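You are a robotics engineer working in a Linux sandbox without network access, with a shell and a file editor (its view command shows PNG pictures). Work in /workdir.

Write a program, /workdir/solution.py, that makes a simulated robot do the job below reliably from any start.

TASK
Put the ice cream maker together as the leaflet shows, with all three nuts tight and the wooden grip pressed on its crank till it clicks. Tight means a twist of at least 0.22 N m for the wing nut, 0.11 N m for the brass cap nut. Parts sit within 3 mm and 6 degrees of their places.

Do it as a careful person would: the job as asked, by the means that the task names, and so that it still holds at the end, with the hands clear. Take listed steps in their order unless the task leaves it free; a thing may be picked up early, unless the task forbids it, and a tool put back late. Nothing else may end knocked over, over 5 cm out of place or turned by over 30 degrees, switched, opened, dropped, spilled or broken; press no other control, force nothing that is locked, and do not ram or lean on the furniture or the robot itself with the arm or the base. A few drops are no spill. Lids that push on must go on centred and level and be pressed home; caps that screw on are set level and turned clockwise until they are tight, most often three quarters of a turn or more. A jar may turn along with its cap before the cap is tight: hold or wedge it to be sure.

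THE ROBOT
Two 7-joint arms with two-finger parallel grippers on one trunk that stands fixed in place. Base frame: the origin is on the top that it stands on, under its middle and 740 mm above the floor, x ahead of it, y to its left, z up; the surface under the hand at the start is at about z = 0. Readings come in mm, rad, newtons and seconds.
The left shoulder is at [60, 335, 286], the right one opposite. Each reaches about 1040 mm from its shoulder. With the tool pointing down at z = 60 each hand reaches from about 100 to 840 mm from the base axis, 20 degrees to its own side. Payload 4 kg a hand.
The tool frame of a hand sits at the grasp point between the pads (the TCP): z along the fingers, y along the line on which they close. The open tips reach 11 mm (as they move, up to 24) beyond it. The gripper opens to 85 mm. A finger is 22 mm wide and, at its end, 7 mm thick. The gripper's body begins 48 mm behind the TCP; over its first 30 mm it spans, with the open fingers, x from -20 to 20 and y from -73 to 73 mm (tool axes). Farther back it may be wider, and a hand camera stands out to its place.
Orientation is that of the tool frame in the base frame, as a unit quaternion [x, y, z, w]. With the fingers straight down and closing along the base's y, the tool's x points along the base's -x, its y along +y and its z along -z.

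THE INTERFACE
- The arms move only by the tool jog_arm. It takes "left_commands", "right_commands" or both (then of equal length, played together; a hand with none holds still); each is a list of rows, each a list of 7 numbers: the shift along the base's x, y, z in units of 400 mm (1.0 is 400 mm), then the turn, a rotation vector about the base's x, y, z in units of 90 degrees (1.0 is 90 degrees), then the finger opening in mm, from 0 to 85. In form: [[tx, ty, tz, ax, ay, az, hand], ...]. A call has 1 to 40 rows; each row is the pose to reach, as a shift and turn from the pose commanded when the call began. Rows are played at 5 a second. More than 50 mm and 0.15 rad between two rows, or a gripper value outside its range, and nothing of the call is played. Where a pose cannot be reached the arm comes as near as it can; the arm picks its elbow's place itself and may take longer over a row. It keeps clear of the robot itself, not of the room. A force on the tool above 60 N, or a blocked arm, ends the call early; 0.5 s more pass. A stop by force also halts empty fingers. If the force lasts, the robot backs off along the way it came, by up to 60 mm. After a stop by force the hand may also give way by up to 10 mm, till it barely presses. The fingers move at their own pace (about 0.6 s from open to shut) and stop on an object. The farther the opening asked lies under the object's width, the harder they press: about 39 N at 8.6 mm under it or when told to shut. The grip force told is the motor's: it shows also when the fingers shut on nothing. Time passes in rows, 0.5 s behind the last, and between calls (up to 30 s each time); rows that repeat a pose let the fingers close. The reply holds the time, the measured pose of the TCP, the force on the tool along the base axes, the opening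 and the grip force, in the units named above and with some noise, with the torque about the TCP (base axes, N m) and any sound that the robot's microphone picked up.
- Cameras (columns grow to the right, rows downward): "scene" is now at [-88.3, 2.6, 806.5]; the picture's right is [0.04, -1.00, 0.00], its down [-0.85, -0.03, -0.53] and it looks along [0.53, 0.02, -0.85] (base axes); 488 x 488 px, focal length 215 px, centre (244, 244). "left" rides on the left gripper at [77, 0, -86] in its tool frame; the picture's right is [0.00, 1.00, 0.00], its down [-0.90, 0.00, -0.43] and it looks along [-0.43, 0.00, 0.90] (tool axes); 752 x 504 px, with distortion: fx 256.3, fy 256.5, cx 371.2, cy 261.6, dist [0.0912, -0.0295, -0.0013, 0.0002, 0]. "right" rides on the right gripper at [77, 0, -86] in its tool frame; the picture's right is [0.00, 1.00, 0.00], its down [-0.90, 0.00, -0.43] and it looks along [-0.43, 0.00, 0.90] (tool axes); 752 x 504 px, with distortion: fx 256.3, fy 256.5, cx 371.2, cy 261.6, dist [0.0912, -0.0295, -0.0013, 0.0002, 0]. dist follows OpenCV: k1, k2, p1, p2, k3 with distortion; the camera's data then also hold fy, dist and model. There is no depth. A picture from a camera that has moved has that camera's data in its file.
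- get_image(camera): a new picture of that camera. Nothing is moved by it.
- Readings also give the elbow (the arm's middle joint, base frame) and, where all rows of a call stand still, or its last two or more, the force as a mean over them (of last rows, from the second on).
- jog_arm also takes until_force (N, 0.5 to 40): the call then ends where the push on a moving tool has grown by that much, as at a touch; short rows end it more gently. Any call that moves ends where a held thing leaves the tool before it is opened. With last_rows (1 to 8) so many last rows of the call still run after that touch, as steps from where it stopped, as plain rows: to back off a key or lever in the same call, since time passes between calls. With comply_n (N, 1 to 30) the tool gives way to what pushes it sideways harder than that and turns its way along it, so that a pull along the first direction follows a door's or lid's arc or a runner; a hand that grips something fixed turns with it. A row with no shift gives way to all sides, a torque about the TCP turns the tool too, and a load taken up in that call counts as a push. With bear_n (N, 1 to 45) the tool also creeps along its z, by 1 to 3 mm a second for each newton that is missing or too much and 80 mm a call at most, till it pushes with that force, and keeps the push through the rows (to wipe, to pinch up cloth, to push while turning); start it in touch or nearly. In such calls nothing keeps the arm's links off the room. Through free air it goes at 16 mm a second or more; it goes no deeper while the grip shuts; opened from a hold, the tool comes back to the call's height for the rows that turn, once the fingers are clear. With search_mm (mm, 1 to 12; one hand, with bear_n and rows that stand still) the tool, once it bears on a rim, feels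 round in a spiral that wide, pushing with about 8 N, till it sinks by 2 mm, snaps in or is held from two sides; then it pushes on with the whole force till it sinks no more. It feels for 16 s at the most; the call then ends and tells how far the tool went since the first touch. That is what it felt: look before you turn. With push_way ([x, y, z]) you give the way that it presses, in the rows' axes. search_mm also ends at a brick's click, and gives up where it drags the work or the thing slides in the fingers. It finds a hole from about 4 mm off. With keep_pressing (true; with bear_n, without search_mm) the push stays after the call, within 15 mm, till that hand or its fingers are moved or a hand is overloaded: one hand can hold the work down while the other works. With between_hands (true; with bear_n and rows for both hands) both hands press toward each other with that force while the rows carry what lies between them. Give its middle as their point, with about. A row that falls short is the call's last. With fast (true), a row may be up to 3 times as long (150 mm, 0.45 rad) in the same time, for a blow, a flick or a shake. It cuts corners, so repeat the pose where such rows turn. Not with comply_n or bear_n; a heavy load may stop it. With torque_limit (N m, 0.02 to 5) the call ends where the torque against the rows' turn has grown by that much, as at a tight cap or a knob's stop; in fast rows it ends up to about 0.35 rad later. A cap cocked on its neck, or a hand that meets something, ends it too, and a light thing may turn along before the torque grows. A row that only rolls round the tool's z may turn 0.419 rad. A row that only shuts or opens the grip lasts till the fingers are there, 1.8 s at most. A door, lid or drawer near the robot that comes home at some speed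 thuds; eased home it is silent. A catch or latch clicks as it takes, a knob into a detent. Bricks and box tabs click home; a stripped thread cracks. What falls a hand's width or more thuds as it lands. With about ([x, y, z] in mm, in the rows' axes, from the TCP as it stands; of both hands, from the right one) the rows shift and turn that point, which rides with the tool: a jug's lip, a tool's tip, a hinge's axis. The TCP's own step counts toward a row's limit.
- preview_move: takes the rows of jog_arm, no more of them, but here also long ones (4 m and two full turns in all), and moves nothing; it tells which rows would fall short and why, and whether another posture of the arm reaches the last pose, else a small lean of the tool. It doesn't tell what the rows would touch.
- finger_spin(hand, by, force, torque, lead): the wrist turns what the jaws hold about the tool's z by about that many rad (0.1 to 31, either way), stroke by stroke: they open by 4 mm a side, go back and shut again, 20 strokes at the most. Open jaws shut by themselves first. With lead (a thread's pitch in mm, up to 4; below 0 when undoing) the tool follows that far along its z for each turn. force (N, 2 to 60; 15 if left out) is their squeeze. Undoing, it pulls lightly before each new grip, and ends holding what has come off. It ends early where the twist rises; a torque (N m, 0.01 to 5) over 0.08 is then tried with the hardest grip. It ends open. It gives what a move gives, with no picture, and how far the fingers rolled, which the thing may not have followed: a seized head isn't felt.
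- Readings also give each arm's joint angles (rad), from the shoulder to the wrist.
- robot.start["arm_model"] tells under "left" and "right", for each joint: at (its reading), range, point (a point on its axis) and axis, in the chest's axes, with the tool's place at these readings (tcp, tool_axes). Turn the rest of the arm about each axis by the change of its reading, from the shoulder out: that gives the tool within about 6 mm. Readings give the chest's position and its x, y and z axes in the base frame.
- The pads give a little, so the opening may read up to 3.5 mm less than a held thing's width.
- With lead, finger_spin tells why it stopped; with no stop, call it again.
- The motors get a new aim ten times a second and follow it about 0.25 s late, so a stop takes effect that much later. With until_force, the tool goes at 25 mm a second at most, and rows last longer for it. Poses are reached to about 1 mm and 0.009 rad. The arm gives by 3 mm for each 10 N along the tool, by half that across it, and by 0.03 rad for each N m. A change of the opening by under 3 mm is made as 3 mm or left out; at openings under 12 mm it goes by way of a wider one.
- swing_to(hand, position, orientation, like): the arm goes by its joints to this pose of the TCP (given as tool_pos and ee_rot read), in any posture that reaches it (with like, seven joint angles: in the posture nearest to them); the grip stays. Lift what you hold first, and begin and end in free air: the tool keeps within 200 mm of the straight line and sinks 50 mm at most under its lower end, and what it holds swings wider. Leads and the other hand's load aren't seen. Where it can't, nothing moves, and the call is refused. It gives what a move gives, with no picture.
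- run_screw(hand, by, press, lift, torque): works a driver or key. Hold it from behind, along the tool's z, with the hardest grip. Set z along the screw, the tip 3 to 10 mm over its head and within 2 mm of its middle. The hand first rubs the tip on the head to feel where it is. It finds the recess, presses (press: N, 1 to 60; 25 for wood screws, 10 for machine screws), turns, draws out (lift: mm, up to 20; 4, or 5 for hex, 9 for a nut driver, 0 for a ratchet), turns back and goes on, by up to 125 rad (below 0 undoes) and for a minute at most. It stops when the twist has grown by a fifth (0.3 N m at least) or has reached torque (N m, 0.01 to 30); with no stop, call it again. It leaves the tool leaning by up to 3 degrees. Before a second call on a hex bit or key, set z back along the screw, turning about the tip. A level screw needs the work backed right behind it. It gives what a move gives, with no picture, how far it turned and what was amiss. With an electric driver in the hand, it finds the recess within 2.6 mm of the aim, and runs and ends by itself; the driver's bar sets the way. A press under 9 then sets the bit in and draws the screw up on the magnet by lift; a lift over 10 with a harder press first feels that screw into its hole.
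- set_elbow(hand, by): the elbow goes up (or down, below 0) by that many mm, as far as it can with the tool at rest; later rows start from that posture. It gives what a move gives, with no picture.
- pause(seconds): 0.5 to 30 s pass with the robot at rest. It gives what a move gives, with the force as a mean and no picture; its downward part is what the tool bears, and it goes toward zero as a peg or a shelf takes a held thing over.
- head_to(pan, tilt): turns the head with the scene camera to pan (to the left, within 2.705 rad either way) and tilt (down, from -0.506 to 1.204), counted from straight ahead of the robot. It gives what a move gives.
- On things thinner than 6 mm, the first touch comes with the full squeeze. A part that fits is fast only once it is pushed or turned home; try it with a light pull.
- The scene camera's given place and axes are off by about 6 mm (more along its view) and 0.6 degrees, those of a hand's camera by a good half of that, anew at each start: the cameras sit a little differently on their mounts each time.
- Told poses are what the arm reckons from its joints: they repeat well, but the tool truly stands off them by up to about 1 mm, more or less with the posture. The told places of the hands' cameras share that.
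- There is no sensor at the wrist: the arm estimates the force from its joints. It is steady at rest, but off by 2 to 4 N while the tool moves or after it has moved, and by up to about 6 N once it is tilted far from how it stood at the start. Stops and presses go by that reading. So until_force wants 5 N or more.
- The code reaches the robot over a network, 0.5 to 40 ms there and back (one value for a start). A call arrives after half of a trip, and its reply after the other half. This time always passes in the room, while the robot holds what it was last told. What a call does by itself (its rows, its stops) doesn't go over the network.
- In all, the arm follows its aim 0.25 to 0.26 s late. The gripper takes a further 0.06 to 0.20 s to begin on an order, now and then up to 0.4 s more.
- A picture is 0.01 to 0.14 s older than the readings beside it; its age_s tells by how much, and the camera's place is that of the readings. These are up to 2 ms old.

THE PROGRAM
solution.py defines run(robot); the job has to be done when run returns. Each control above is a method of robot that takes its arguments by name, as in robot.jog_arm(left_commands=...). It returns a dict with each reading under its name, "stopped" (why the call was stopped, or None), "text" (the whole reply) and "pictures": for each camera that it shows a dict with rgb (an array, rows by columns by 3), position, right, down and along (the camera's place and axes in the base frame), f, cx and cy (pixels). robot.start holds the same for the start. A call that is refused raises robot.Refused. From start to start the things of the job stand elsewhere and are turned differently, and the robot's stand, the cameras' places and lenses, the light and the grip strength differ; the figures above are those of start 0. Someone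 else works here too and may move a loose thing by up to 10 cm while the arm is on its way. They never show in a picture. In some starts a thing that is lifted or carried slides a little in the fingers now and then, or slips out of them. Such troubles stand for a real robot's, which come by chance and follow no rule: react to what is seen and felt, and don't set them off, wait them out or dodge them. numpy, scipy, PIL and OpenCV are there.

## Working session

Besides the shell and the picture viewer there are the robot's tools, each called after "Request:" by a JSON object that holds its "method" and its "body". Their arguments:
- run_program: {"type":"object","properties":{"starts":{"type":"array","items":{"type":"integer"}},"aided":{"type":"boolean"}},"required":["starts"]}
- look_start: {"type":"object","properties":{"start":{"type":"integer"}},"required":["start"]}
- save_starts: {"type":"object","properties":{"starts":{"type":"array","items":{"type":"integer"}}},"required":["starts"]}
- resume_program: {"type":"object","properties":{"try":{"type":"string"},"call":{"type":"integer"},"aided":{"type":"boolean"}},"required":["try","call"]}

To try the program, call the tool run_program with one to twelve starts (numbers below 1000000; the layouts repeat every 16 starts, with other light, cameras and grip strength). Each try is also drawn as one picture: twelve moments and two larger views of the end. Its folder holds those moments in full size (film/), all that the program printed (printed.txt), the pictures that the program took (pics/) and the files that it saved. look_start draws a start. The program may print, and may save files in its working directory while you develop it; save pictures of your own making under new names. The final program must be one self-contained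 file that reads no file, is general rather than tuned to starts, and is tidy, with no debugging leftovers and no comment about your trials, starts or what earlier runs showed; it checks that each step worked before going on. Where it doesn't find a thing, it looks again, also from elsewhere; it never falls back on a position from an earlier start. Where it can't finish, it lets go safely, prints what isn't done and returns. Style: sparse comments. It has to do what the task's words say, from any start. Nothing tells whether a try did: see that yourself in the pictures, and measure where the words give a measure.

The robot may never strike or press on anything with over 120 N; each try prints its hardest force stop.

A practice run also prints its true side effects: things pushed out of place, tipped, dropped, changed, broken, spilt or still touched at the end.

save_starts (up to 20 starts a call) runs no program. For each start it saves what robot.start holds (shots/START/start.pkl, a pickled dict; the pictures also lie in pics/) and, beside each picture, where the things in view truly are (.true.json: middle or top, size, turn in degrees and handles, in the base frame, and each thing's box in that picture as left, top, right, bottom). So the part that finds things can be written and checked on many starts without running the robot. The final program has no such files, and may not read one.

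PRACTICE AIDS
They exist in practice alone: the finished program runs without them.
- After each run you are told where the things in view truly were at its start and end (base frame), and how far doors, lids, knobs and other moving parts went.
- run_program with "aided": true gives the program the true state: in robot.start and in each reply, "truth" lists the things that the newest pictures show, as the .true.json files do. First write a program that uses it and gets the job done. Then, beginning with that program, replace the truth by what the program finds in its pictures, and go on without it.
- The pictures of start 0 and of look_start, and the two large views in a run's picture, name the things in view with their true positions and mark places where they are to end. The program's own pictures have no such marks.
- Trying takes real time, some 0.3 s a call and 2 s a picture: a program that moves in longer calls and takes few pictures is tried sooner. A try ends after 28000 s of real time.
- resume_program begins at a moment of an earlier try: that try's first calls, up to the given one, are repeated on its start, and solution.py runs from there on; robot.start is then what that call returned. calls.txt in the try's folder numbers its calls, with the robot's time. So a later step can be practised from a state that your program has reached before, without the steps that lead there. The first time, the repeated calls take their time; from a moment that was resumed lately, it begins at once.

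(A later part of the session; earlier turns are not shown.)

```bash
cd /workdir && sed -n 26,206p runs/079_start3013/log.txt | cut -c1-200 | grep -v "LEAF\|NEAR"
```

```text
 65  200s !!!!! TROUBLE the can slipped out of the fingers
 65  200s free -> None  
 65  200s free -> None  
 69  208s study pail -> [1] [394.7 -17.6   0.1] z[ 0.001 -0.001  1.   ] yaw -48.7 like 0.84 
 72  218s study pail -> [2] [393.2 -18.1   0.2] z[ 0.002 -0.002  1.   ] yaw -48.2 like 0.83 0.89 
 72  218s locate pail -> True [392.3 -19.    0.1] z[0.    0.002 1.   ] yaw -48.6 sup 0.97 like 0.91 
 72  218s find_pail -> None [392.3 -19.    0.1] z[0.    0.002 1.   ] yaw -48.6 
 75  231s locate pail -> True [394.8 -18.1   0.2] z[-0.003 -0.003  1.   ] yaw -48.7 sup 0.95 like 0.87 
 75  231s find_pail -> None [394.8 -18.1   0.2] z[-0.003 -0.003  1.   ] yaw -48.7 
 75  231s locate can -> True [394.4 -17.9  16.2] z[-0.003 -0.003  1.   ] yaw -33.6 sup 0.96 like 0.94 
 79  244s locate pail -> True [392.6 -18.7   0.1] z[-0.001  0.002  1.   ] yaw -48.6 sup 0.96 like 0.91 
 79  244s find_pail -> None [392.6 -18.7   0.1] z[-0.001  0.002  1.   ] yaw -48.6 
 79  244s locate can -> True [392.4 -18.7  16.1] z[-0.001  0.002  1.   ] yaw -33.6 sup 0.96 like 0.91 
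 79  244s fell_home can -> True  (2.0s)
 80  244s    TRUTH [('pail', 393.0, -19.0, 104.0, 132.0, 0), ('can', 393.0, -19.0, 89.0, 47.0, 0)]
 80  244s STATE s1 call 80
 80  244s ===== 2 putting the dasher in
 80  244s fell_home dasher -> False  
 84  258s study dasher -> [1] [213.1 338.9  33.3] z[-0.804  0.594 -0.001] yaw -126.5 like 0.60 
 87  262s study dasher -> [2] [214.1 339.8  33.2] z[-0.81   0.586  0.002] yaw -125.8 like 0.62 0.59 
 87  262s plan dasher -> [5] left cost 6.6 lean 33/15 pinch [  0.   0. 167.] w10 at [-0.   0.  11.9] final 
 92  276s study dasher -> [3] [216.3 341.9  35.9] z[-0.829  0.558 -0.023] yaw -125.3 like 0.61 0.68 0.54 
 96  279s close_in dasher -> True low -0.4 
 97  282s      jog_arm l {'until_force': 8} [73.8, 437.1, 41.8] F [1.3, 0.3, 0.5] Mz 0.05 w 29.6   
101  286s check_hold -> . dasher pinch at [-2.5  0.  15.1] axis [-0.888 -0.003 -0.46 ] w 9.8 sup 0.93 
101  286s pick dasher -> True  (2.4s)
101  286s ROUTE left dasher [91, 141, 346, 441, 391] 0.1s
105  301s bring -> [392.5 -18.7  19.6] z[-0.001  0.002  1.   ] yaw 131.4 LOW q [ 1.4  0.3 -0.1  1.8  1.2  1.4  1.1] 
108  303s check_hold -> . dasher pinch at [ 2.4  0.1 18.3] axis [-0.891 -0.001 -0.454] w 9.8 sup 0.90 
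108  303s locate pail -> True [393.9 -17.9   0.1] z[ 0.001 -0.001  1.   ] yaw -48.9 sup 0.91 like 0.75 
108  303s find_pail -> None [393.9 -17.9   0.1] z[ 0.001 -0.001  1.   ] yaw -48.9 
108  303s locate can -> True [393.8 -16.7  16. ] z[ 0.002 -0.001  1.   ] yaw -33.8 sup 0.79 like 0.49 
110  309s      jog_arm l {'until_force': 10} [378.7, -19.5, 341.7] F [0.0, -1.9, 0.2] Mz 0.6 w 9.8   
112  313s      jog_arm l {'until_force': 7} [379.3, -18.9, 309.2] F [1.8, -1.2, -0.1] Mz 0.43 w 9.8   
112  313s feed -> [393.9 -16.8  19.6] z[ 0.001 -0.001  1.   ] yaw 131.1 held at [395.2 -17.8 131.8] z[-0.005  0.008  1.   ] yaw 131.2 
113  314s      jog_arm l {'until_force': 10} [379.4, -20.3, 312.3] F [1.2, -0.9, -0.5] Mz 0.21 w 9.8   
117  322s      jog_arm l {'until_force': 7} [378.9, -18.6, 213.8] F [0.8, -2.2, 1.2] Mz 0.72 w 9.8   
117  322s feed -> [393.9 -16.8  19.6] z[ 0.001 -0.001  1.   ] yaw 131.1 held at [392.9 -16.1  36.3] z[ 0.006 -0.     1.   ] yaw 131.2 
118  323s      jog_arm l {'until_force': 10} [379.1, -19.9, 214.7] F [1.2, -2.1, 0.8] Mz 0.57 w 9.8   
122  329s      jog_arm l {'until_force': 7} [379.3, -19.7, 200.9] F [3.1, -1.4, 2.7] Mz 0.55 w 9.8  row 13 (left hand): the force on the tool changed by as much as was asked; 's line, as far along as 
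125  330s check_hold -> . dasher pinch at [ 2.2  0.1 18.3] axis [-0.891  0.003 -0.454] w 9.8 sup 0.28 (4.8s)
126  336s      jog_arm l {'until_force': 10} [380.1, -20.0, 214.7] F [1.8, -1.6, 0.3] Mz 0.24 w 9.8   
130  342s      jog_arm l {'until_force': 7} [381.3, -19.6, 200.9] F [1.3, -1.6, 1.5] Mz 0.54 w 9.8  row 13 (left hand): the force on the tool changed by as much as was asked; 's line, as far along as 
132  344s      jog_arm l {'until_force': 10} [378.1, -19.3, 215.1] F [2.0, -2.1, 1.2] Mz 0.59 w 9.8   
134  347s      jog_arm l {'until_force': 7} [377.9, -19.5, 210.1] F [1.3, -2.1, 1.5] Mz 0.64 w 9.8  row 8 (left hand): the force on the tool changed by as much as was asked; 's line, as far along as t
136  349s      jog_arm l {'until_force': 10} [378.7, -19.8, 214.4] F [0.4, -1.9, 0.6] Mz 0.31 w 9.8   
138  353s      jog_arm l {'until_force': 7} [378.9, -20.3, 202.4] F [0.8, -1.5, 1.7] Mz 0.39 w 9.8  row 13 (left hand): the force on the tool changed by as much as was asked; 's line, as far along as 
141  355s check_hold -> . dasher pinch at [-2.9  0.1 13.2] axis [-0.335  0.017 -0.942] w 9.8 sup 0.42 (5.0s)
142  362s      jog_arm l {'until_force': 10} [390.7, -21.9, 223.3] F [0.9, -0.3, 0.2] Mz 0.05 w 10.1  row 7 (left hand): the force on the tool changed by as much as was asked; 's line, as far along as
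142  362s feed TROUBLE the left hand did not get there (stopped in row 7 (left hand): the force on the tool changed by as much as was asked; the commanded pose now lies on the row's line, as far along
142  362s !!!!! TROUBLE the left hand did not get there (stopped in row 7 (left hand): the force on the tool changed by as much as was asked; the commanded pose now lies on the row's line, as far alon
145  364s check_hold -> . dasher pinch at [-3.5 -0.7 16.7] axis [ 0.349  0.046 -0.936] w 10.1 sup 0.59 (4.2s)
146  374s bring TROUBLE no way to bring the dasher there
146  374s free TROUBLE no way to bring the dasher there
149  376s check_hold -> . dasher pinch at [ 0.3 -1.  32.1] axis [ 0.568  0.054 -0.821] w 10.1 sup 0.73 (2.7s)
156  389s bring -> [ 227.7 -202.2   15.3] z[-0.267  0.504  0.821] yaw 30.0 LOW q [ 0.9  0.5 -0.7  1.5  0.3  1.2  2.5] 
158  390s check_hold -> . dasher pinch at [ 0.3 -1.5 32.1] axis [ 0.571  0.052 -0.819] w 10.1 sup 0.65 (2.4s)
160  395s      jog_arm l {'until_force': 8} [183.7, -117.3, 194.2] F [0.0, -1.5, -0.7] Mz 0.18 w 10.1   
161  397s      jog_arm l {'until_force': 6} [184.7, -118.5, 189.7] F [-0.3, -0.8, 1.2] Mz -0.04 w 10.1  row 7 (left hand): the force on the tool changed by as much as was asked; 's line, as far along 
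163  400s free -> None  (5.6s)
163  400s free -> None  
168  417s study pail -> [1] [391.8 -18.    0.1] z[0.002 0.001 1.   ] yaw -48.7 like 0.91 
171  426s study pail -> [2] [392.1 -18.2   0.2] z[ 0.001 -0.001  1.   ] yaw -48.7 like 0.91 0.81 
171  426s locate pail -> True [392.4 -18.8   0.1] z[ 0.001 -0.001  1.   ] yaw -48.5 sup 0.94 like 0.81 
171  426s find_pail -> None [392.4 -18.8   0.1] z[ 0.001 -0.001  1.   ] yaw -48.5 
171  426s fell_home dasher -> False  
174  435s study dasher -> [1] [139.9 -69.9   0.7] z[ 0.186 -0.272  0.944] yaw 79.0 like 0.59 (2.4s)
177  448s study dasher -> [2] [139.6 -70.4   0.5] z[ 0.19  -0.268  0.945] yaw 78.8 like 0.59 0.66 
177  448s plan dasher -> [5] left cost 1.3 lean 4/0 pinch [  0.   0. 167.] w10 at [ 0.   0.  11.9] final 
183  456s close_in dasher -> True low -0.0 
184  459s      jog_arm l {'until_force': 8} [171.5, -116.3, 170.1] F [0.6, -0.6, 0.4] Mz 0.43 w 30.0   
188  463s check_hold -> . dasher pinch at [-0.2 -0.2 36.1] axis [ 0.125 -0.006 -0.992] w 10.1 sup 0.74 (4.1s)
188  463s pick dasher -> True  (4.4s)
188  463s ROUTE left dasher [220, 440, 422, 422] 0.1s
190  475s bring -> [392.4 -18.8  19.6] z[ 0.001 -0.001  1.   ] yaw -138.5 LOW q [ 0.7  0.3 -0.   1.1 -0.1  1.6  0.9] 
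193  477s check_hold -> . dasher pinch at [ 0.3 -0.4 36.1] axis [ 0.12  -0.009 -0.993] w 10.1 sup 0.80 
193  477s locate pail -> True [392.2 -19.5   0. ] z[0. 0. 1.] yaw -48.7 sup 0.92 like 0.87 
193  477s find_pail -> None [392.2 -19.5   0. ] z[0. 0. 1.] yaw -48.7 
193  477s locate can -> True [393.1 -18.8  16. ] z[ 0.001 -0.     1.   ] yaw -33.6 sup 0.92 like 0.88 
195  483s      jog_arm l {'until_force': 10} [393.2, -13.7, 366.7] F [1.4, -0.5, 0.0] Mz 0.02 w 10.1   
198  488s      jog_arm l {'until_force': 7} [392.8, -14.5, 334.3] F [0.5, 0.7, -0.4] Mz -0.01 w 10.1   
198  488s feed -> [393.2 -18.9  19.5] z[0. 0. 1.] yaw -138.7 held at [393.  -18.8 131.5] z[ 0.002 -0.001  1.   ] yaw -138.6 
199  488s      jog_arm l {'until_force': 10} [392.7, -14.8, 338.3] F [0.5, 0.4, -1.1] Mz -0.1 w 10.1   
201  494s      jog_arm l {'until_force': 7} [392.8, -14.6, 239.3] F [0.8, 0.2, -0.5] Mz 0.04 w 10.1   
201  494s feed -> [393.2 -18.9  19.5] z[0. 0. 1.] yaw -138.7 held at [392.4 -20.7  36.5] z[0.005 0.007 1.   ] yaw -138.6 
202  495s      jog_arm l {'until_force': 10} [392.9, -13.8, 240.6] F [0.6, 0.1, -1.0] Mz -0.09 w 10.1   
206  500s      jog_arm l {'until_force': 7} [392.6, -14.3, 234.3] F [0.8, 0.6, 1.9] Mz 0.08 w 10.1  row 8 (left hand): the force on the tool changed by as much as was asked; 's line, as far along as t
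209  502s check_hold -> . dasher pinch at [-0.5 -0.3 36.1] axis [ 0.112 -0.011 -0.994] w 10.1 sup 0.75 (3.5s)
210  506s      jog_arm l {'until_force': 10} [394.2, -15.2, 240.8] F [0.9, 0.7, -0.7] Mz 0.13 w 10.1   
214  511s      jog_arm l {'until_force': 7} [394.4, -15.8, 234.4] F [0.1, -0.6, 0.8] Mz 0.01 w 10.1  row 9 (left hand): the force on the tool changed by as much as was asked; 's line, as far along as 
216  513s      jog_arm l {'until_force': 10} [391.2, -15.3, 240.8] F [0.1, 0.4, -0.5] Mz 0.11 w 10.1   
220  518s      jog_arm l {'until_force': 7} [391.1, -15.4, 234.4] F [1.0, 0.0, 0.9] Mz 0.15 w 10.1  row 9 (left hand): the force on the tool changed by as much as was asked; 's line, as far along as t
222  520s      jog_arm l {'until_force': 10} [392.3, -13.6, 241.3] F [1.1, -0.5, -1.2] Mz -0.01 w 10.1   
226  525s      jog_arm l {'until_force': 7} [394.4, -15.0, 234.3] F [0.6, -0.2, 1.2] Mz 0.08 w 9.8  row 8 (left hand): the force on the tool changed by as much as was asked; 's line, as far along as t
229  526s check_hold -> . dasher pinch at [-0.3  0.  36.1] axis [ 0.103 -0.016 -0.995] w 9.8 sup 0.78 (3.3s)
230  531s      jog_arm l {'until_force': 10} [392.2, -16.8, 240.8] F [1.3, -1.0, -0.9] Mz 0.01 w 9.8   
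234  535s      jog_arm l {'until_force': 7} [392.2, -17.3, 234.4] F [1.7, -0.7, 1.5] Mz 0.03 w 9.8  row 8 (left hand): the force on the tool changed by as much as was asked; 's line, as far along as t
236  537s      jog_arm l {'until_force': 10} [392.0, -13.8, 240.8] F [2.0, -1.2, -0.1] Mz 0.07 w 9.8   
238  540s      jog_arm l {'until_force': 7} [391.6, -14.3, 234.4] F [2.0, -0.3, 1.6] Mz 0.15 w 9.8  row 8 (left hand): the force on the tool changed by as much as was asked; 's line, as far along as t
240  542s      jog_arm l {'until_force': 10} [393.2, -17.3, 240.6] F [0.9, -0.6, -1.7] Mz -0.1 w 9.8   
244  547s      jog_arm l {'until_force': 7} [394.2, -17.2, 234.4] F [0.9, -0.3, 0.6] Mz 0.16 w 10.1  row 9 (left hand): the force on the tool changed by as much as was asked; 's line, as far along as 
247  549s check_hold -> . dasher pinch at [-0.5  0.4 36.1] axis [ 0.103 -0.026 -0.994] w 9.8 sup 0.78 (3.2s)
248  553s      jog_arm l {'until_force': 10} [395.4, -15.6, 240.3] F [1.5, 0.8, -1.6] Mz 0.05 w 9.8   
252  558s      jog_arm l {'until_force': 7} [396.2, -15.9, 234.3] F [0.7, 0.4, 0.4] Mz 0.07 w 10.1  row 8 (left hand): the force on the tool changed by as much as was asked; 's line, as far along as t
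254  560s      jog_arm l {'until_force': 10} [395.3, -14.1, 241.2] F [0.0, 0.2, -0.6] Mz 0.18 w 10.1   
258  565s      jog_arm l {'until_force': 7} [395.2, -14.0, 234.3] F [-0.2, -0.5, 1.3] Mz 0.05 w 10.1  row 8 (left hand): the force on the tool changed by as much as was asked; 's line, as far along as
260  566s      jog_arm l {'until_force': 10} [393.5, -12.5, 240.9] F [-0.8, -0.8, -0.3] Mz 0.01 w 10.1   
262  570s      jog_arm l {'until_force': 7} [393.9, -12.7, 234.2] F [-0.5, -0.3, 1.1] Mz 0.08 w 10.1  row 8 (left hand): the force on the tool changed by as much as was asked; 's line, as far along as
265  571s check_hold -> . dasher pinch at [-0.2  0.9 36.1] axis [ 0.087 -0.032 -0.996] w 9.8 sup 0.72 (3.2s)
266  575s      jog_arm l {'until_force': 10} [391.9, -13.7, 240.1] F [0.5, -0.7, -0.2] Mz -0.1 w 9.8   
268  578s      jog_arm l {'until_force': 7} [392.1, -12.4, 234.4] F [0.2, -0.4, 2.4] Mz 0.21 w 9.8  row 8 (left hand): the force on the tool changed by as much as was asked; 's line, as far along as t
270  580s      jog_arm l {'until_force': 10} [390.1, -14.3, 240.8] F [0.8, -0.6, 0.2] Mz -0.05 w 9.8   
273  584s      jog_arm l {'until_force': 7} [390.4, -13.9, 234.3] F [0.7, 0.1, 2.4] Mz 0.29 w 9.8  row 8 (left hand): the force on the tool changed by as much as was asked; 's line, as far along as th
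275  586s      jog_arm l {'until_force': 10} [389.3, -16.3, 240.2] F [0.5, -0.1, -0.7] Mz -0.07 w 9.8   
279  591s      jog_arm l {'until_force': 7} [390.2, -15.8, 234.3] F [1.1, -1.1, 1.3] Mz 0.19 w 9.8  row 8 (left hand): the force on the tool changed by as much as was asked; 's line, as far along as t
282  592s check_hold -> . dasher pinch at [ 0.3  0.5 36.1] axis [ 0.092 -0.033 -0.995] w 9.8 sup 0.75 (3.2s)
283  596s      jog_arm l {'until_force': 10} [389.8, -16.6, 240.9] F [1.1, -1.2, -0.9] Mz 0.12 w 9.8   
287  601s      jog_arm l {'until_force': 7} [389.7, -17.5, 234.2] F [0.2, -0.3, 0.6] Mz 0.17 w 9.8  row 8 (left hand): the force on the tool changed by as much as was asked; 's line, as far along as t
289  603s      jog_arm l {'until_force': 10} [390.8, -18.0, 240.6] F [-0.8, 0.3, -0.5] Mz -0.16 w 9.8   
293  608s      jog_arm l {'until_force': 7} [391.8, -19.6, 234.6] F [-0.7, -0.6, 1.3] Mz 0.28 w 9.8  row 8 (left hand): the force on the tool changed by as much as was asked; 's line, as far along as 
295  610s      jog_arm l {'until_force': 10} [393.3, -18.0, 240.2] F [0.2, -0.7, -0.9] Mz 0.0 w 9.8   
299  615s      jog_arm l {'until_force': 7} [392.9, -18.5, 234.2] F [1.0, -1.0, 1.2] Mz 0.24 w 9.8  row 8 (left hand): the force on the tool changed by as much as was asked; 's line, as far along as t
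302  617s check_hold -> . dasher pinch at [ 0.3  0.8 36.1] axis [ 0.1   -0.036 -0.994] w 9.8 sup 0.75 (3.1s)
303  620s      jog_arm l {'until_force': 10} [395.3, -16.1, 241.0] F [0.0, -0.7, -0.8] Mz -0.14 w 9.8   
307  626s      jog_arm l {'until_force': 7} [394.7, -17.1, 234.3] F [-0.2, -1.6, 1.2] Mz 0.13 w 9.8  row 9 (left hand): the force on the tool changed by as much as was asked; 's line, as far along as 
308  626s feed TROUBLE the dasher does not go in
308  626s !!!!! TROUBLE the dasher does not go in
311  629s check_hold -> . dasher pinch at [-0.1  1.2 36.1] axis [ 0.105 -0.045 -0.993] w 9.8 sup 0.74 (3.0s)
312  638s bring TROUBLE no way to bring the dasher there
312  638s free TROUBLE no way to bring the dasher there
315  640s check_hold -> . dasher pinch at [-0.4  1.2 36.1] axis [ 0.101 -0.046 -0.994] w 9.8 sup 0.85 
316  642s ROUTE left dasher [478, 478, 362, 252] 0.1s
318  654s bring -> [ 198.6 -161.4    0.2] z[0.014 0.11  0.994] yaw 0.0 LOW q [ 1.3  0.5  0.   1.4 -0.   1.3 -2.3] (1.9s)
320  655s check_hold -> . dasher pinch at [ 0.3  1.  68.9] axis [ 0.236 -0.001 -0.972] w 7.0 sup 0.70 (2.8s)
322  661s      jog_arm l {'until_force': 8} [198.8, -151.0, 245.1] F [0.2, -1.0, -0.4] Mz 0.27 w 7.0   
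323  664s      jog_arm l {'until_force': 6} [198.0, -152.2, 233.2] F [0.1, -1.3, 0.2] Mz 0.14 w 7.0   
325  667s free -> None  (5.8s)
325  667s free -> None  
329  674s study pail -> [1] [391.7 -18.4   0.2] z[0.002 0.001 1.   ] yaw -48.7 like 0.92 
332  685s study pail -> [2] [391.8 -18.7   0.2] z[0.002 0.    1.   ] yaw -48.7 like 0.91 0.86 
332  685s locate pail -> True [392.1 -19.1   0.1] z[0.001 0.001 1.   ] yaw -48.6 sup 0.96 like 0.86 
332  685s find_pail -> None [392.1 -19.1   0.1] z[0.001 0.001 1.   ] yaw -48.6 
332  685s fell_home dasher -> False  
335  695s study dasher -> [1] [ 174.2 -147.7   33. ] z[-0.784 -0.62  -0.   ] yaw -51.7 like 0.69 
339  706s study dasher -> [2] [ 175.2 -149.2   33.3] z[-0.787 -0.617 -0.001] yaw -52.0 like 0.64 0.75 
339  706s plan dasher -> [5] left cost 23.0 lean 41/-30 pinch [  0.   0. 136.] w10 at [ 0.   0.  12.9] [251.8  29.6  33. ] z[-0.5   -0.866  0.   ] yaw -30.0 (2.4s)
346  727s close_in dasher -> True low 0.0 
347  729s      jog_arm l {'until_force': 8} [56.1, -232.3, 48.9] F [0.8, -1.2, 0.9] Mz 0.25 w 21.4   {'left hand out of reach, approached as far as the arm can': "row 7 (row 7: the arm would meet the 
351  732s check_hold -> . dasher pinch at [ 0.8  0.  22.1] axis [ 0.87  -0.005 -0.493] w 10.1 sup 0.82 
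351  732s pick dasher -> True  
353  736s bring -> [251.8  29.6  33. ] z[-0.5   -0.866  0.   ] yaw -30.0 LOW q [ 1.4  0.9 -0.6  1.7  1.   1.4 -0.5] 
355  737s check_hold -> . dasher pinch at [ 0.8  0.1 22.1] axis [ 0.87  -0.003 -0.493] w 10.1 sup 0.78 (2.2s)
357  743s      jog_arm l {'until_force': 8} [171.0, -92.9, 59.4] F [0.8, -1.2, 0.3] Mz 0.3 w 10.1   
358  745s      jog_arm l {'until_force': 6} [170.4, -91.7, 50.3] F [1.3, -1.1, 1.7] Mz 0.47 w 10.1   
365  759s study dasher -> [1] [250.5  30.5  33.2] z[-0.494 -0.869 -0.002] yaw -29.7 like 0.76 
368  770s study dasher -> [2] [250.6  30.2  33.4] z[-0.493 -0.87  -0.003] yaw -29.7 like 0.76 0.66 
368  770s plan dasher -> [5] left cost 7.5 lean 42/30 pinch [  0.   0. 167.] w10 at [ 0.  -0.  11.9] final 
374  784s close_in dasher -> True low 0.4 
375  787s      jog_arm l {'until_force': 8} [161.7, -117.6, 42.3] F [-0.5, -2.3, 2.2] Mz 0.5 w 29.6   
379  791s check_hold -> . dasher pinch at [-0.5  0.2 12. ] axis [-0.869  0.003 -0.495] w 9.8 sup 0.84 
379  791s pick dasher -> True  (1.5s)
379  791s ROUTE left dasher [92, 312, 442, 392] 0.1s
382  801s bring -> [392.1 -19.1  19.6] z[0.001 0.001 1.   ] yaw 131.4 LOW q [ 1.4  0.5 -0.   1.5  1.   1.6  1.1] 
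385  804s check_hold -> . dasher pinch at [-0.8  0.  12. ] axis [-0.868 -0.001 -0.496] w 9.8 sup 0.90 
385  804s locate pail -> True [393.3 -18.3   0.1] z[-0.001 -0.001  1.   ] yaw -48.9 sup 0.92 like 0.74 
385  804s find_pail -> None [393.3 -18.3   0.1] z[-0.001 -0.001  1.   ] yaw -48.9 
385  804s locate can -> True [392.8 -17.1  16.1] z[-0.    -0.002  1.   ] yaw -33.8 sup 0.85 like 0.58 
387  811s      jog_arm l {'until_force': 10} [383.0, -22.5, 336.3] F [1.8, -0.6, 0.8] Mz 0.49 w 9.8   
390  816s      jog_arm l {'until_force': 7} [382.9, -21.9, 303.9] F [0.9, -1.0, 0.2] Mz 0.47 w 9.8   
390  816s feed -> [392.8 -17.2  19.6] z[-0.001 -0.001  1.   ] yaw 131.1 held at [393.2 -16.7 131.7] z[-0.003 -0.003  1.   ] yaw 131.2 
391  816s      jog_arm l {'until_force': 10} [382.9, -21.7, 306.9] F [0.4, -1.2, 0.0] Mz 0.41 w 9.8   
394  823s      jog_arm l {'until_force': 7} [382.9, -21.7, 208.4] F [1.5, -0.2, 0.4] Mz 0.42 w 9.8   
394  823s feed -> [392.8 -17.2  19.6] z[-0.001 -0.001  1.   ] yaw 131.1 held at [391.6 -16.5  36.1] z[ 0.006 -0.003  1.   ] yaw 131.2 
395  824s      jog_arm l {'until_force': 10} [383.1, -22.7, 210.1] F [1.5, -0.2, -0.1] Mz 0.3 w 9.8   
397  827s      jog_arm l {'until_force': 7} [382.7, -22.0, 201.0] F [1.0, 0.2, 3.0] Mz 0.47 w 9.8  row 10 (left hand): the force on the tool changed by as much as was asked; 's line, as far along as t
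400  829s check_hold -> . dasher pinch at [-1.1  0.1 17.9] axis [-0.295 -0.009 -0.955] w 9.8 sup 0.42 (4.8s)
401  836s      jog_arm l {'until_force': 10} [389.8, -21.2, 222.1] F [2.8, 0.1, 1.1] Mz 0.11 w 9.8   
403  840s      jog_arm l {'until_force': 7} [389.1, -20.6, 204.6] F [2.7, -0.1, 2.4] Mz 0.2 w 9.8  row 15 (left hand): the force on the tool changed by as much as was asked; 's line, as far along as t
403  840s feed -> [394.5 -17.2  19.6] z[-0.001 -0.001  1.   ] yaw 131.1 held at [393.8 -16.2  20.8] z[ 0.002 -0.004  1.   ] yaw 130.8 (4.8s)
407  844s locate dasher -> True [396.4 -15.4  19.6] z[-0.039  0.043  0.998] yaw 130.8 sup 0.72 like 0.58 
408  844s    TRUTH [('pail', 393.0, -19.0, 104.0, 132.0, 0), ('can', 392.0, -20.0, 89.0, 47.0, 0), ('dasher', 390.0, -14.0, 123.0, 137.0, 4)]
```

```bash
cd /workdir && sed -n 38,170p runs/079_start3011/log.txt | cut -c1-170 | grep -v "LEAF\|NEAR"; echo; sed -n 400,416p runs/079_start3008/log.txt | cut -c1-190; sed -n 386,400p runs/079_start3004/log.txt | cut -c1-190
```

```text
 81  238s locate can -> True [ 275.5 -134.2   16.2] z[-0.002  0.002  1.   ] yaw 0.0 sup 0.96 like 0.86 
 81  238s fell_home can -> True  (1.9s)
 82  238s    TRUTH [('pail', 276.0, -134.0, 104.0, 135.0, 0), ('can', 276.0, -134.0, 89.0, -80.0, 0)]
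 82  238s STATE s1 call 82
 82  238s ===== 2 putting the dasher in
 82  238s fell_home dasher -> False  
 86  252s study dasher -> [1] [383.2 105.3  41.3] z[-0.987  0.163 -0.002] yaw -99.5 like 0.83 
 90  263s study dasher -> [2] [382.1 105.6  41.6] z[-0.986  0.164 -0.005] yaw -99.7 like 0.79 0.75 
 90  263s plan dasher -> [5] right cost 5.3 lean 34/-15 pinch [  0.   0. 167.] w10 at [-0.  -0.  11.9] final 
 97  279s close_in dasher -> True low -0.4 
 98  282s      jog_arm r {'until_force': 8} [211.8, 132.2, 51.0] F [-2.8, -1.8, 5.0] Mz 0.31 w 30.4   
103  286s check_hold -> . dasher pinch at [-0.8 -0.1 12.5] axis [-0.862 -0.001 -0.507] w 9.6 sup 0.89 
103  286s pick dasher -> True  (1.7s)
103  286s ROUTE right dasher [101, 371, 908, 734, 392] 0.7s
104  291s SWING [1.18, -0.377, -0.276, 1.543, -1.405, -1.223, 0.614] [0.19, -0.57, -0.49, 1.54, -2.0, -0.58, 0.73] [ 311. -144.  908.]
105  295s REFUSED swing_to it found no way there; nothing moved
106  298s REFUSED swing_to it found no way there; nothing moved
110  310s bring -> [ 275.  -134.    19.8] z[-0.002  0.002  1.   ] yaw -45.0 LOW q [-0.4  1.2 -1.8  1.4  0.1  1.9 -1.7] 
113  313s check_hold -> . dasher pinch at [-0.8 -0.1 12.5] axis [-0.852  0.001 -0.524] w 9.6 sup 0.88 
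113  313s locate pail -> True [ 276.  -134.6    0.1] z[0.    0.002 1.   ] yaw -44.8 sup 0.92 like 0.84 
113  313s find_pail -> None [ 276.  -134.6    0.1] z[0.    0.002 1.   ] yaw -44.8 
113  313s locate can -> True [ 275.7 -134.    16.1] z[0.001 0.001 1.   ] yaw 0.2 sup 0.81 like 0.70 
115  320s      jog_arm r {'until_force': 10} [286.6, -136.5, 337.3] F [0.8, -0.4, 1.3] Mz 0.0 w 9.6   
117  322s      jog_arm r {'until_force': 7} [286.2, -135.3, 326.1] F [2.6, -1.8, -0.4] Mz -0.12 w 9.6  row 7 (right hand): the force on the tool changed by as much as was
120  324s check_hold -> . dasher pinch at [ 3.7  0.1 16. ] axis [-0.887  0.003 -0.461] w 9.6 sup 0.88 
121  327s      jog_arm r {'until_force': 10} [291.2, -136.1, 342.2] F [2.9, -1.4, -4.6] Mz -0.27 w 9.6   
123  331s      jog_arm r {'until_force': 7} [290.0, -135.8, 309.7] F [1.9, -0.5, -2.3] Mz -0.06 w 9.6   
123  331s feed -> [ 278.5 -134.    19.6] z[0.    0.002 1.   ] yaw -44.8 held at [ 277.6 -133.4  132.1] z[ 0.    -0.001  1.   ] yaw -44.6 
124  332s      jog_arm r {'until_force': 10} [288.6, -135.5, 312.4] F [2.4, -0.5, -4.1] Mz -0.2 w 9.6   
128  340s      jog_arm r {'until_force': 7} [288.4, -135.9, 228.1] F [0.8, -1.5, -2.2] Mz -0.22 w 9.6  row 20 (right hand): the arm was blocked (upper arm on something ou
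129  343s      jog_arm r {} [288.0, -136.3, 312.7] F [2.1, -1.4, -3.0] Mz -0.3 w 9.6   {'the right upper arm leant on something, up to 17 N': '', 'hardest press of base, 
129  343s feed TROUBLE the dasher does not go in
129  343s !!!!! TROUBLE the dasher does not go in
129  343s free -> None  
130  344s      jog_arm r {} [288.1, -136.2, 327.7] F [1.4, -1.8, -1.5] Mz -0.34 w 9.6   {'hardest press of base, trunk or arm so far': '66 N'}
131  345s      jog_arm r {} [288.1, -136.3, 327.5] F [1.5, -2.0, -1.5] Mz -0.35 w 9.6   {'hardest press of base, trunk or arm so far': '66 N'}
132  345s check_hold -> . dasher pinch at [ 3.6  0.1 16. ] axis [-0.887  0.003 -0.462] w 9.6 sup 0.88 
133  350s      jog_arm r {} [288.5, -136.0, 437.8] F [3.1, -1.7, -3.8] Mz -0.26 w 9.6   {'hardest press of base, trunk or arm so far': '66 N'}
133  350s ROUTE right dasher [438, 661, 365, 95] 0.2s
134  352s      jog_arm r {} [306.7, -69.6, 661.6] F [0.5, -3.1, -3.5] Mz -0.4 w 9.6   {'hardest press of base, trunk or arm so far': '66 N'}
135  355s      swing_to r {} [245.6, 128.0, 369.3] F [2.0, -1.9, -0.7] Mz -0.13 w 9.6   {'hardest press of base, trunk or arm so far': '66 N'}
136  357s      swing_to r {} [262.2, 126.2, 318.5] F [-2.1, -1.5, -0.1] Mz 0.06 w 9.6   {'hardest press of base, trunk or arm so far': '66 N'}
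137  359s      swing_to r {} [295.6, 107.9, 365.6] F [-0.8, -1.9, 0.8] Mz 0.12 w 9.6   {'hardest press of base, trunk or arm so far': '66 N'}
138  365s      jog_arm r {} [296.3, 108.2, 95.2] F [-0.1, -2.5, 1.3] Mz 0.23 w 9.6   {'hardest press of base, trunk or arm so far': '66 N'}
138  365s bring -> [386.8 -44.6  33. ] z[-0.5    0.866  0.   ] yaw -150.0 LOW q [ 1.5  0.8  0.3  1.5  0.2  1.1 -2.5] 
139  366s      jog_arm r {} [296.4, 108.3, 95.4] F [-0.1, -2.7, 1.3] Mz 0.24 w 9.6   {'hardest press of base, trunk or arm so far': '66 N'}
140  366s check_hold -> . dasher pinch at [ 4.1 -0.  17. ] axis [-0.911  0.001 -0.413] w 9.6 sup 0.91 
141  368s      jog_arm r {} [295.6, 108.0, 91.4] F [-0.8, -2.2, 0.1] Mz 0.2 w 9.6   {'hardest press of base, trunk or arm so far': '66 N'}
142  370s      jog_arm r {'until_force': 8} [295.0, 107.6, 56.4] F [-0.9, -1.8, 2.4] Mz 0.23 w 9.6   {'hardest press of base, trunk or arm so far': '66 N'}
143  372s      jog_arm r {'until_force': 6} [295.8, 108.7, 45.4] F [-0.2, -0.6, 3.1] Mz 0.22 w 9.6   {'hardest press of base, trunk or arm so far': '66 N'}
144  374s      jog_arm r {} [296.0, 108.6, 45.6] F [-0.6, -0.8, 4.0] Mz 0.25 w 29.6   {'hardest press of base, trunk or arm so far': '66 N'}
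145  375s      jog_arm r {} [272.8, 126.0, 103.8] F [0.7, -2.3, 1.5] Mz 0.07 w 29.6   {'hardest press of base, trunk or arm so far': '66 N'}
145  375s free -> None  (2.9s)
146  377s      jog_arm r {} [272.9, 125.7, 214.3] F [0.3, -1.3, 1.3] Mz 0.11 w 29.6   {'hardest press of base, trunk or arm so far': '66 N'}
147  392s      swing_to r {} [304.9, -133.7, 345.5] F [1.2, -1.6, 0.9] Mz -0.06 w 29.6   {'hardest press of base, trunk or arm so far': '66 N'}
148  394s      jog_arm r {} [305.0, -133.7, 345.7] F [1.1, -1.6, 1.2] Mz -0.11 w 85.2   {'hardest press of base, trunk or arm so far': '66 N'}
149  394s      jog_arm r {} [305.0, -133.7, 345.7] F [1.0, -1.5, 1.1] Mz -0.11 w 85.2   {'hardest press of base, trunk or arm so far': '66 N'}
150  394s study pail -> [1] [ 275.  -134.1    0.1] z[-0.     0.001  1.   ] yaw -45.0 like 0.90 
151  405s      swing_to r {} [329.9, -134.7, 340.5] F [0.5, -0.2, 0.7] Mz 0.13 w 85.2   {'hardest press of base, trunk or arm so far': '66 N'}
152  406s      jog_arm r {} [329.9, -134.7, 340.6] F [0.5, -0.2, 0.8] Mz 0.14 w 85.2   {'hardest press of base, trunk or arm so far': '66 N'}
153  406s study pail -> [2] [ 275.5 -134.2    0. ] z[0. 0. 1.] yaw -45.0 like 0.89 0.85 
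153  406s locate pail -> True [ 276.5 -134.4    0.2] z[-0.002  0.003  1.   ] yaw -45.0 sup 0.94 like 0.84 
153  406s find_pail -> None [ 276.5 -134.4    0.2] z[-0.002  0.003  1.   ] yaw -45.0 
153  406s fell_home dasher -> False  
154  410s      swing_to r {} [378.4, -29.3, 239.2] F [0.1, -1.2, 0.4] Mz 0.15 w 85.2   {'hardest press of base, trunk or arm so far': '66 N'}
155  411s      jog_arm r {} [378.5, -30.1, 189.7] F [0.1, 0.3, -0.1] Mz 0.15 w 85.2   {'hardest press of base, trunk or arm so far': '66 N'}
156  411s      jog_arm r {} [378.5, -30.4, 190.0] F [0.0, 0.2, 0.1] Mz 0.15 w 85.2   {'hardest press of base, trunk or arm so far': '66 N'}
157  411s study dasher -> [1] [386.8 -43.1  33.6] z[-0.501  0.866 -0.005] yaw -150.3 like 0.79 
158  414s      jog_arm r {} [378.5, -30.1, 241.0] F [0.8, -2.2, -1.8] Mz -0.08 w 85.2   {'hardest press of base, trunk or arm so far': '66 N'}
159  422s      swing_to r {} [352.9, 17.0, 259.8] F [-0.1, -1.0, 0.5] Mz 0.15 w 85.2   {'hardest press of base, trunk or arm so far': '66 N'}
160  423s      jog_arm r {} [352.3, 15.9, 209.8] F [0.2, -0.3, -0.3] Mz 0.15 w 85.2   {'hardest press of base, trunk or arm so far': '66 N'}
161  424s      jog_arm r {} [352.4, 15.9, 210.2] F [0.3, -0.3, -0.3] Mz 0.14 w 85.2   {'hardest press of base, trunk or arm so far': '66 N'}
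162  424s study dasher -> [2] [386.6 -42.9  33.9] z[-0.5    0.866 -0.007] yaw -150.4 like 0.78 0.78 
162  424s plan dasher -> [5] right cost 6.1 lean 34/15 pinch [  0.   0. 167.] w10 at [-0.   0.  11.9] final 
163  427s      jog_arm r {} [352.4, 15.9, 210.1] F [0.0, -0.1, -0.6] Mz 0.12 w 30.0   {'hardest press of base, trunk or arm so far': '66 N'}
164  428s      jog_arm r {} [352.5, 15.7, 259.6] F [0.3, -1.6, -0.9] Mz 0.04 w 30.0   {'hardest press of base, trunk or arm so far': '66 N'}
165  439s      swing_to r {} [298.2, 143.6, 146.6] F [0.5, -3.1, 2.1] Mz 0.02 w 30.0   {'hardest press of base, trunk or arm so far': '66 N'}
166  440s      jog_arm r {} [298.6, 144.1, 97.6] F [-0.2, -2.8, 1.5] Mz 0.04 w 30.0   {'hardest press of base, trunk or arm so far': '66 N'}
167  441s      jog_arm r {} [298.6, 144.1, 97.4] F [-0.2, -2.9, 1.6] Mz 0.05 w 30.0   {'hardest press of base, trunk or arm so far': '66 N'}
169  442s      jog_arm r {} [301.2, 122.0, 63.5] F [0.7, -3.0, 1.2] Mz -0.02 w 30.0   {'hardest press of base, trunk or arm so far': '66 N'}
169  442s close_in dasher -> True low 0.0 
170  445s      jog_arm r {'until_force': 8} [303.0, 107.2, 42.7] F [2.4, -1.5, 3.4] Mz -0.04 w 30.0   {'hardest press of base, trunk or arm so far': '66 N'}
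171  447s      jog_arm r {} [303.3, 107.2, 42.7] F [2.0, -1.7, 3.2] Mz -0.04 w 9.6   {'hardest press of base, trunk or arm so far': '66 N'}
172  448s      jog_arm r {} [303.0, 107.8, 92.4] F [1.7, -2.9, -0.9] Mz -0.18 w 9.6   {'hardest press of base, trunk or arm so far': '66 N'}
173  449s      jog_arm r {} [302.9, 107.6, 92.0] F [1.7, -2.9, -1.0] Mz -0.18 w 9.6   {'hardest press of base, trunk or arm so far': '66 N'}
174  449s check_hold -> . dasher pinch at [-0.6  0.  11.5] axis [-0.859  0.001 -0.511] w 9.6 sup 0.91 
174  449s pick dasher -> True  (1.6s)
174  449s ROUTE right dasher [92, 345, 442, 392] 0.2s
175  456s      jog_arm r {} [208.9, 167.3, 346.3] F [2.2, -2.6, 0.1] Mz -0.18 w 9.6   {'hardest press of base, trunk or arm so far': '66 N'}
175  456s SWING [0.087, -0.016, 0.33, 1.927, -0.874, 1.784, -1.011] [-0.24, -0.01, 0.01, 1.92, -0.88, 1.79, -1.01] [ 279. -144.  442.]
176  462s      swing_to r {} [278.5, -144.0, 442.3] F [-2.6, -2.7, -2.6] Mz -0.35 w 9.6   {'hardest press of base, trunk or arm so far': '66 N'}
177  463s      jog_arm r {} [278.9, -143.4, 392.2] F [-1.8, -1.9, -1.0] Mz -0.01 w 9.6   {'hardest press of base, trunk or arm so far': '66 N'}
177  463s bring -> [ 276.4 -134.4   19.7] z[-0.002  0.003  1.   ] yaw -135.0 LOW q [ 0.1  0.   0.3  2.  -0.9  1.7 -0.9] 
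178  466s      jog_arm r {} [288.9, -318.1, 391.7] F [-1.0, -0.4, 0.3] Mz 0.09 w 9.6   {'hardest press of base, trunk or arm so far': '66 N'}
179  466s      jog_arm r {} [288.8, -317.9, 391.9] F [-1.1, -0.6, 0.7] Mz 0.11 w 9.6   {'hardest press of base, trunk or arm so far': '66 N'}
180  466s check_hold -> . dasher pinch at [-0.6  0.  11.6] axis [-0.859  0.001 -0.511] w 9.6 sup 0.86 
180  466s locate pail -> True [ 275.4 -134.9    0.1] z[-0.     0.002  1.   ] yaw -44.9 sup 0.88 like 0.72 
180  466s find_pail -> None [ 275.4 -134.9    0.1] z[-0.     0.002  1.   ] yaw -44.9 
180  466s locate can -> True [ 275.7 -134.3   16. ] z[ 0.001 -0.     1.   ] yaw 0.1 sup 0.90 like 0.62 
181  470s      jog_arm r {} [279.1, -143.6, 391.6] F [0.1, -2.2, -0.6] Mz 0.16 w 9.6   {'hardest press of base, trunk or arm so far': '66 N'}
182  473s      jog_arm r {'until_force': 10} [277.9, -145.1, 337.4] F [-1.0, 0.5, 0.3] Mz 0.05 w 9.6   {'hardest press of base, trunk or arm so far': '66 N'}
183  474s      jog_arm r {} [278.1, -143.5, 337.2] F [-0.8, -0.2, -0.5] Mz 0.02 w 9.6   {'hardest press of base, trunk or arm so far': '66 N'}
184  475s      jog_arm r {} [278.3, -144.3, 336.5] F [-0.3, 1.0, -0.7] Mz 0.06 w 9.6   {'hardest press of base, trunk or arm so far': '66 N'}
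185  476s      jog_arm r {} [278.9, -144.3, 337.6] F [-0.5, 0.2, -1.8] Mz 0.04 w 9.6   {'hardest press of base, trunk or arm so far': '66 N'}
186  479s      jog_arm r {'until_force': 7} [278.0, -143.7, 303.6] F [-1.0, -1.9, 0.0] Mz 0.18 w 9.6   {'hardest press of base, trunk or arm so far': '66 N'}
186  479s feed -> [ 275.7 -134.3   19.6] z[-0.     0.002  1.   ] yaw -134.9 held at [ 275.7 -133.8  131.2] z[-0.002  0.     1.   ] yaw -134.9 
187  480s      jog_arm r {'until_force': 10} [277.9, -143.6, 306.9] F [-1.2, -1.7, -1.6] Mz 0.06 w 9.6   {'hardest press of base, trunk or arm so far': '66 N'}
188  481s      jog_arm r {} [278.8, -144.2, 307.1] F [-0.6, -1.6, -2.1] Mz 0.12 w 9.6   {'hardest press of base, trunk or arm so far': '66 N'}
189  486s      jog_arm r {'until_force': 7} [278.4, -144.5, 208.6] F [-1.5, -0.7, 1.7] Mz 0.05 w 9.6   {'hardest press of base, trunk or arm so far': '66 N'}
189  486s feed -> [ 275.7 -134.3   19.6] z[-0.     0.002  1.   ] yaw -134.9 held at [ 275.5 -134.9   36.2] z[0.002 0.002 1.   ] yaw -134.8 
190  487s      jog_arm r {'until_force': 8} [278.4, -144.3, 210.4] F [-1.8, -0.9, 0.5] Mz -0.09 w 9.6   {'hardest press of base, trunk or arm so far': '66 N'}
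190  487s DROP dasher from 18 [ 275.6 -134.8   38. ] z[0.001 0.003 1.   ] yaw -134.8
191  488s      jog_arm r {} [278.4, -144.3, 210.4] F [-2.1, -1.0, 1.5] Mz -0.12 w 25.6   {'hardest press of base, trunk or arm so far': '66 N'}
192  490s      jog_arm r {} [278.5, -144.3, 250.6] F [-1.2, -1.2, -1.2] Mz -0.15 w 25.6   {'hardest press of base, trunk or arm so far': '66 N'}
193  491s      jog_arm r {} [278.4, -144.2, 250.6] F [-1.3, -1.2, -1.3] Mz -0.16 w 0.0   {'hardest press of base, trunk or arm so far': '66 N'}
194  491s    TRUTH dasher [([274.0, -140.0, 123.0], -133.0, 3, [17.0, 230.0])]
194  491s !!!!! TROUBLE the dasher slipped out of the fingers
194  491s free -> None  

814 2156s      jog_arm r {'until_force': 8} [396.4, -18.9, 299.8] F [-1.0, 1.1, -0.4] Mz 0.13 w 25.7   
814 2156s DROP grip from 32 [396.5 -18.7 244.4] z[-0.001  0.002  1.   ] yaw 73.6
818 2160s    TRUTH grip [([398.0, -18.0, 238.0], 46.0, 0, [214.0, 263.0])]
818 2160s !!!!! TROUBLE the grip slipped out of the fingers
818 2160s free -> None  
818 2160s free -> None  
822 2173s study pail -> [1] [345.4 -62.6   0. ] z[-0. -0.  1.] yaw -46.5 like 0.85 
825 2186s study pail -> [2] [344.7 -63.1   0.4] z[0.003 0.004 1.   ] yaw -46.5 like 0.86 0.78 
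825 2186s locate frame -> True [345.1 -62.7 183.1] z[0.003 0.01  1.   ] yaw -46.9 sup 0.82 like 0.62 
825 2186s find_pail -> None [345.1 -62.7   0. ] z[0. 0. 1.] yaw -46.9 (2.1s)
828 2197s locate frame -> True [345.7 -61.8 183.2] z[0.003 0.01  1.   ] yaw -46.2 sup 0.87 like 0.84 
828 2197s find_pail -> None [345.7 -61.8   0. ] z[0. 0. 1.] yaw -46.2 (2.9s)
828 2197s locate grip -> True [397.2 -18.6 212. ] z[ 0. -0.  1.] yaw 73.1 sup 0.86 like 0.83 
828 2197s fell_home grip -> False  (3.5s)
843 2239s SWING [0.724, -0.026, -0.335, 1.81, 0.127, 1.461, -2.239] [1.08, -0.03, 0.0, 1.82, 0.14, 1.47, -2.26] [220. 120. 335.]
851 2266s survey -> [7]  (16.1s)
854 2289s study grip -> () [ 594.5 -290.2   11.6] z[ 0.603 -0.72   0.344] yaw 39.8 like 0.34 (2.4s)
735 1958s      jog_arm r {'until_force': 8} [402.1, -123.5, 296.6] F [0.8, -0.5, 1.9] Mz 0.03 w 25.5   
735 1958s DROP grip from 29 [ 402.  -123.1  241.5] z[ 0.001 -0.006  1.   ] yaw 113.5
739 1962s    TRUTH grip [([403.0, -124.0, 238.0], -153.0, 1, [213.0, 263.0])]
739 1962s !!!!! TROUBLE the grip slipped out of the fingers
739 1962s free -> None  
739 1962s free -> None  
743 1976s study pail -> [1] [363.1 -70.    0.1] z[-0.001  0.001  1.   ] yaw -141.7 like 0.87 
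746 1986s study pail -> [2] [362.9 -70.1   0.4] z[0.001 0.004 1.   ] yaw -141.6 like 0.88 0.78 
746 1986s locate frame -> True [362.  -70.3 182.9] z[0.002 0.017 1.   ] yaw 38.8 sup 0.71 like 0.57 
746 1986s find_pail -> None [362.  -70.3   0. ] z[0. 0. 1.] yaw -141.2 (2.0s)
749 1996s locate frame -> True [363.1 -69.4 182.9] z[0.002 0.017 1.   ] yaw 38.4 sup 0.88 like 0.86 
749 1996s find_pail -> None [363.1 -69.4   0. ] z[0. 0. 1.] yaw -141.6 (3.0s)
749 1996s locate grip -> True [ 401.5 -124.8  212. ] z[-0. -0.  1.] yaw 113.8 sup 0.84 like 0.83 
749 1996s fell_home grip -> False  (3.5s)
765 2038s SWING [0.74, -0.028, -0.321, 1.81, 0.129, 1.461, -2.238] [1.08, -0.03, 0.0, 1.82, 0.14, 1.47, -2.26] [220. 120. 335.]
```

```bash
cd /workdir; grep -nE "NEAR|LEAF|leant|blocked" runs/079_start3011/log.txt | cut -c1-330 | head -24; echo; grep -l "leant" runs/*/log.txt; head -c 600 runs/078_start3027/calls.txt; grep -c "" runs/078_start3027/calls.txt; grep -l "leant\|blocked" runs/07[5-9]*/calls.txt runs/07[5-9]*/printed.txt; cat runs/078_start3027/printed.txt runs/077_start3011/printed.txt | cut -c1-160
```

```text
2:  1    1s LEAF [345.0, -507.0, 133.0]
55:109  308s NEAR right swing_to gap 39 [-0.07, 0.82, -1.82, 0.39, -0.23, 1.99, -2.13] [362.2, -363.0, 577.0] [330.1, -62.4, 733.2]
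56:110  310s NEAR right jog_arm gap 15 [-0.37, 1.16, -1.78, 1.39, 0.1, 1.86, -1.71] [411.1, -481.1, 462.1] [285.8, -137.4, 392.2]
58:111  312s NEAR right jog_arm gap 26 [-0.74, 1.18, -1.75, 1.22, 0.16, 1.84, -1.76] [337.1, -599.0, 454.0] [416.4, -234.0, 392.7]
63:114  317s NEAR right jog_arm gap 16 [-0.35, 1.15, -1.78, 1.37, 0.11, 1.88, -1.71] [413.0, -474.1, 464.9] [286.3, -136.2, 393.5]
64:115  320s NEAR right jog_arm gap 9 [-0.37, 1.22, -1.73, 1.47, 0.19, 1.81, -1.65] [422.0, -483.0, 437.0] [286.6, -136.5, 337.3]
66:117  322s NEAR right jog_arm gap 7 [-0.37, 1.24, -1.73, 1.49, 0.21, 1.79, -1.64] [424.0, -485.1, 430.1] [286.2, -135.3, 326.1]
68:118  324s NEAR right jog_arm gap 9 [-0.37, 1.22, -1.73, 1.47, 0.19, 1.8, -1.64] [422.0, -483.2, 437.9] [286.4, -135.7, 337.4]
70:121  327s NEAR right jog_arm gap 4 [-0.32, 1.26, -1.72, 1.41, 0.16, 1.87, -1.64] [435.0, -468.0, 418.8] [291.2, -136.1, 342.2]
72:123  331s NEAR right jog_arm gap -1 [-0.33, 1.32, -1.7, 1.46, 0.22, 1.83, -1.61] [439.8, -473.0, 398.2] [290.0, -135.8, 309.7]
76:128  340s LEAF [346.0, -504.0, 133.0]
77:128  340s NEAR right jog_arm gap -5 [-0.35, 1.35, -1.52, 1.55, 0.3, 1.71, -1.46] [441.1, -479.8, 385.0] [288.4, -135.9, 228.1]
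78:128  340s      jog_arm r {'until_force': 7} [288.4, -135.9, 228.1] F [0.8, -1.5, -2.2] Mz -0.22 w 9.6  row 20 (right hand): the arm was blocked (upper arm on something outside); the commanded pose is now the measu {'the right upper arm leant on something, up to 66 N': '', 'hardest press of base, trunk or arm so far': '66 N'}
79:129  343s NEAR right jog_arm gap 8 [-0.34, 1.22, -1.6, 1.47, 0.16, 1.81, -1.52] [426.1, -473.0, 436.0] [288.0, -136.3, 312.7]
80:129  343s      jog_arm r {} [288.0, -136.3, 312.7] F [2.1, -1.4, -3.0] Mz -0.3 w 9.6   {'the right upper arm leant on something, up to 17 N': '', 'hardest press of base, trunk or arm so far': '66 N'}
84:130  344s NEAR right jog_arm gap 11 [-0.34, 1.2, -1.61, 1.45, 0.13, 1.83, -1.53] [423.1, -470.9, 446.0] [288.1, -136.2, 327.7]
88:133  350s NEAR right jog_arm gap 23 [-0.3, 1.05, -1.69, 1.24, -0.02, 2.0, -1.66] [403.0, -447.9, 499.8] [288.5, -136.0, 437.8]
91:134  352s NEAR right jog_arm gap 36 [-0.11, 0.87, -1.71, 0.64, -0.34, 2.03, -2.02] [375.0, -378.1, 560.9] [306.7, -69.6, 661.6]
265:265  648s NEAR right swing_to gap 40 [0.01, 0.8, 0.01, 1.31, -0.01, 1.03, 1.11] [362.9, -333.1, 577.0] [630.4, -327.3, 104.5]
268:268  650s NEAR right jog_arm gap 38 [0.02, 0.86, 0.01, 1.34, 0.0, 0.94, 1.1] [379.1, -331.0, 560.1] [631.4, -327.3, 65.0]
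271:269  652s NEAR right jog_arm gap 36 [0.02, 0.9, 0.01, 1.36, 0.0, 0.89, 1.09] [389.1, -330.1, 548.0] [630.5, -326.4, 39.8]
274:271  656s NEAR right jog_arm gap 39 [0.01, 0.82, 0.01, 1.33, 0.0, 1.0, 1.08] [368.9, -331.1, 572.1] [630.7, -326.6, 90.2]
332:307  754s NEAR right swing_to gap 41 [0.34, 0.95, 0.02, 1.04, -0.2, 1.2, -1.29] [384.1, -222.0, 530.9] [627.4, -78.6, 98.7]
338:311  760s NEAR right jog_arm gap 44 [0.42, 0.93, 0.07, 1.05, -0.06, 1.16, -1.22] [371.2, -198.0, 537.0] [639.2, -90.0, 101.1]

runs/065_start269/log.txt
runs/066_start276/log.txt
runs/071_start1005/log.txt
runs/071_start276/log.txt
runs/079_start3011/log.txt
1 0.9 s jog_arm
2 1.9 s jog_arm
3 6.5 s swing_to
4 13.6 s swing_to
5 14.3 s jog_arm
6 14.4 s get_image
7 30.5 s swing_to
8 31.6 s jog_arm
9 32.4 s jog_arm
10 32.4 s get_image
11 48.7 s swing_to
12 49.4 s jog_arm
13 49.4 s get_image
14 53.6 s swing_to
15 54.3 s jog_arm
16 54.3 s get_image
17 57.4 s swing_to
18 58.1 s jog_arm
19 58.1 s get_image
20 66.8 s swing_to
21 67.5 s jog_arm
22 67.6 s get_image
23 78.4 s swing_to
24 79.1 s jog_arm
25 79.1 s get_image
26 80.7 s head_to
27 80.7 s get_image
28 121.7 s swing_to
29 122.4 s jog_arm
30 122.4 s get_image
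31 125.2 s swing_to
32 126.0 s jog_arm
33 1050
Trouble in putting the dasher in: the pail is not where it was
Trouble in freeing the right hand: no way to bring the dasher there
Trouble in tightening wing nut 1: the wing nut slipped out of the fingers
Trouble in tightening wing nut 2: the right arm did not get there (stopped (right hand): the held thing left the tool; the commanded pose is now the measured on
Trouble in freeing the right hand: the wing nut slipped out of the fingers
The ice cream maker is put together.
Trouble in putting the dasher in: the pail is not where it was
Trouble in freeing the right hand: no way to bring the dasher there
Trouble in putting the frame on: the frame slipped out of the fingers
Trouble in tightening wing nut 1: the right arm did not get there (stopped (right hand): the held thing left the tool; the commanded pose is now the measured on
Trouble in freeing the right hand: the wing nut slipped out of the fingers
Trouble in tightening wing nut 2: the wing nut slipped out of the fingers
Trouble in tightening wing nut 2: the right hand did not get there (stopped in row 4 (right hand): the held thing left the tool; the commanded pose is now the m
Trouble in freeing the right hand: the wing nut slipped out of the fingers
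The ice cream maker is put together.
```

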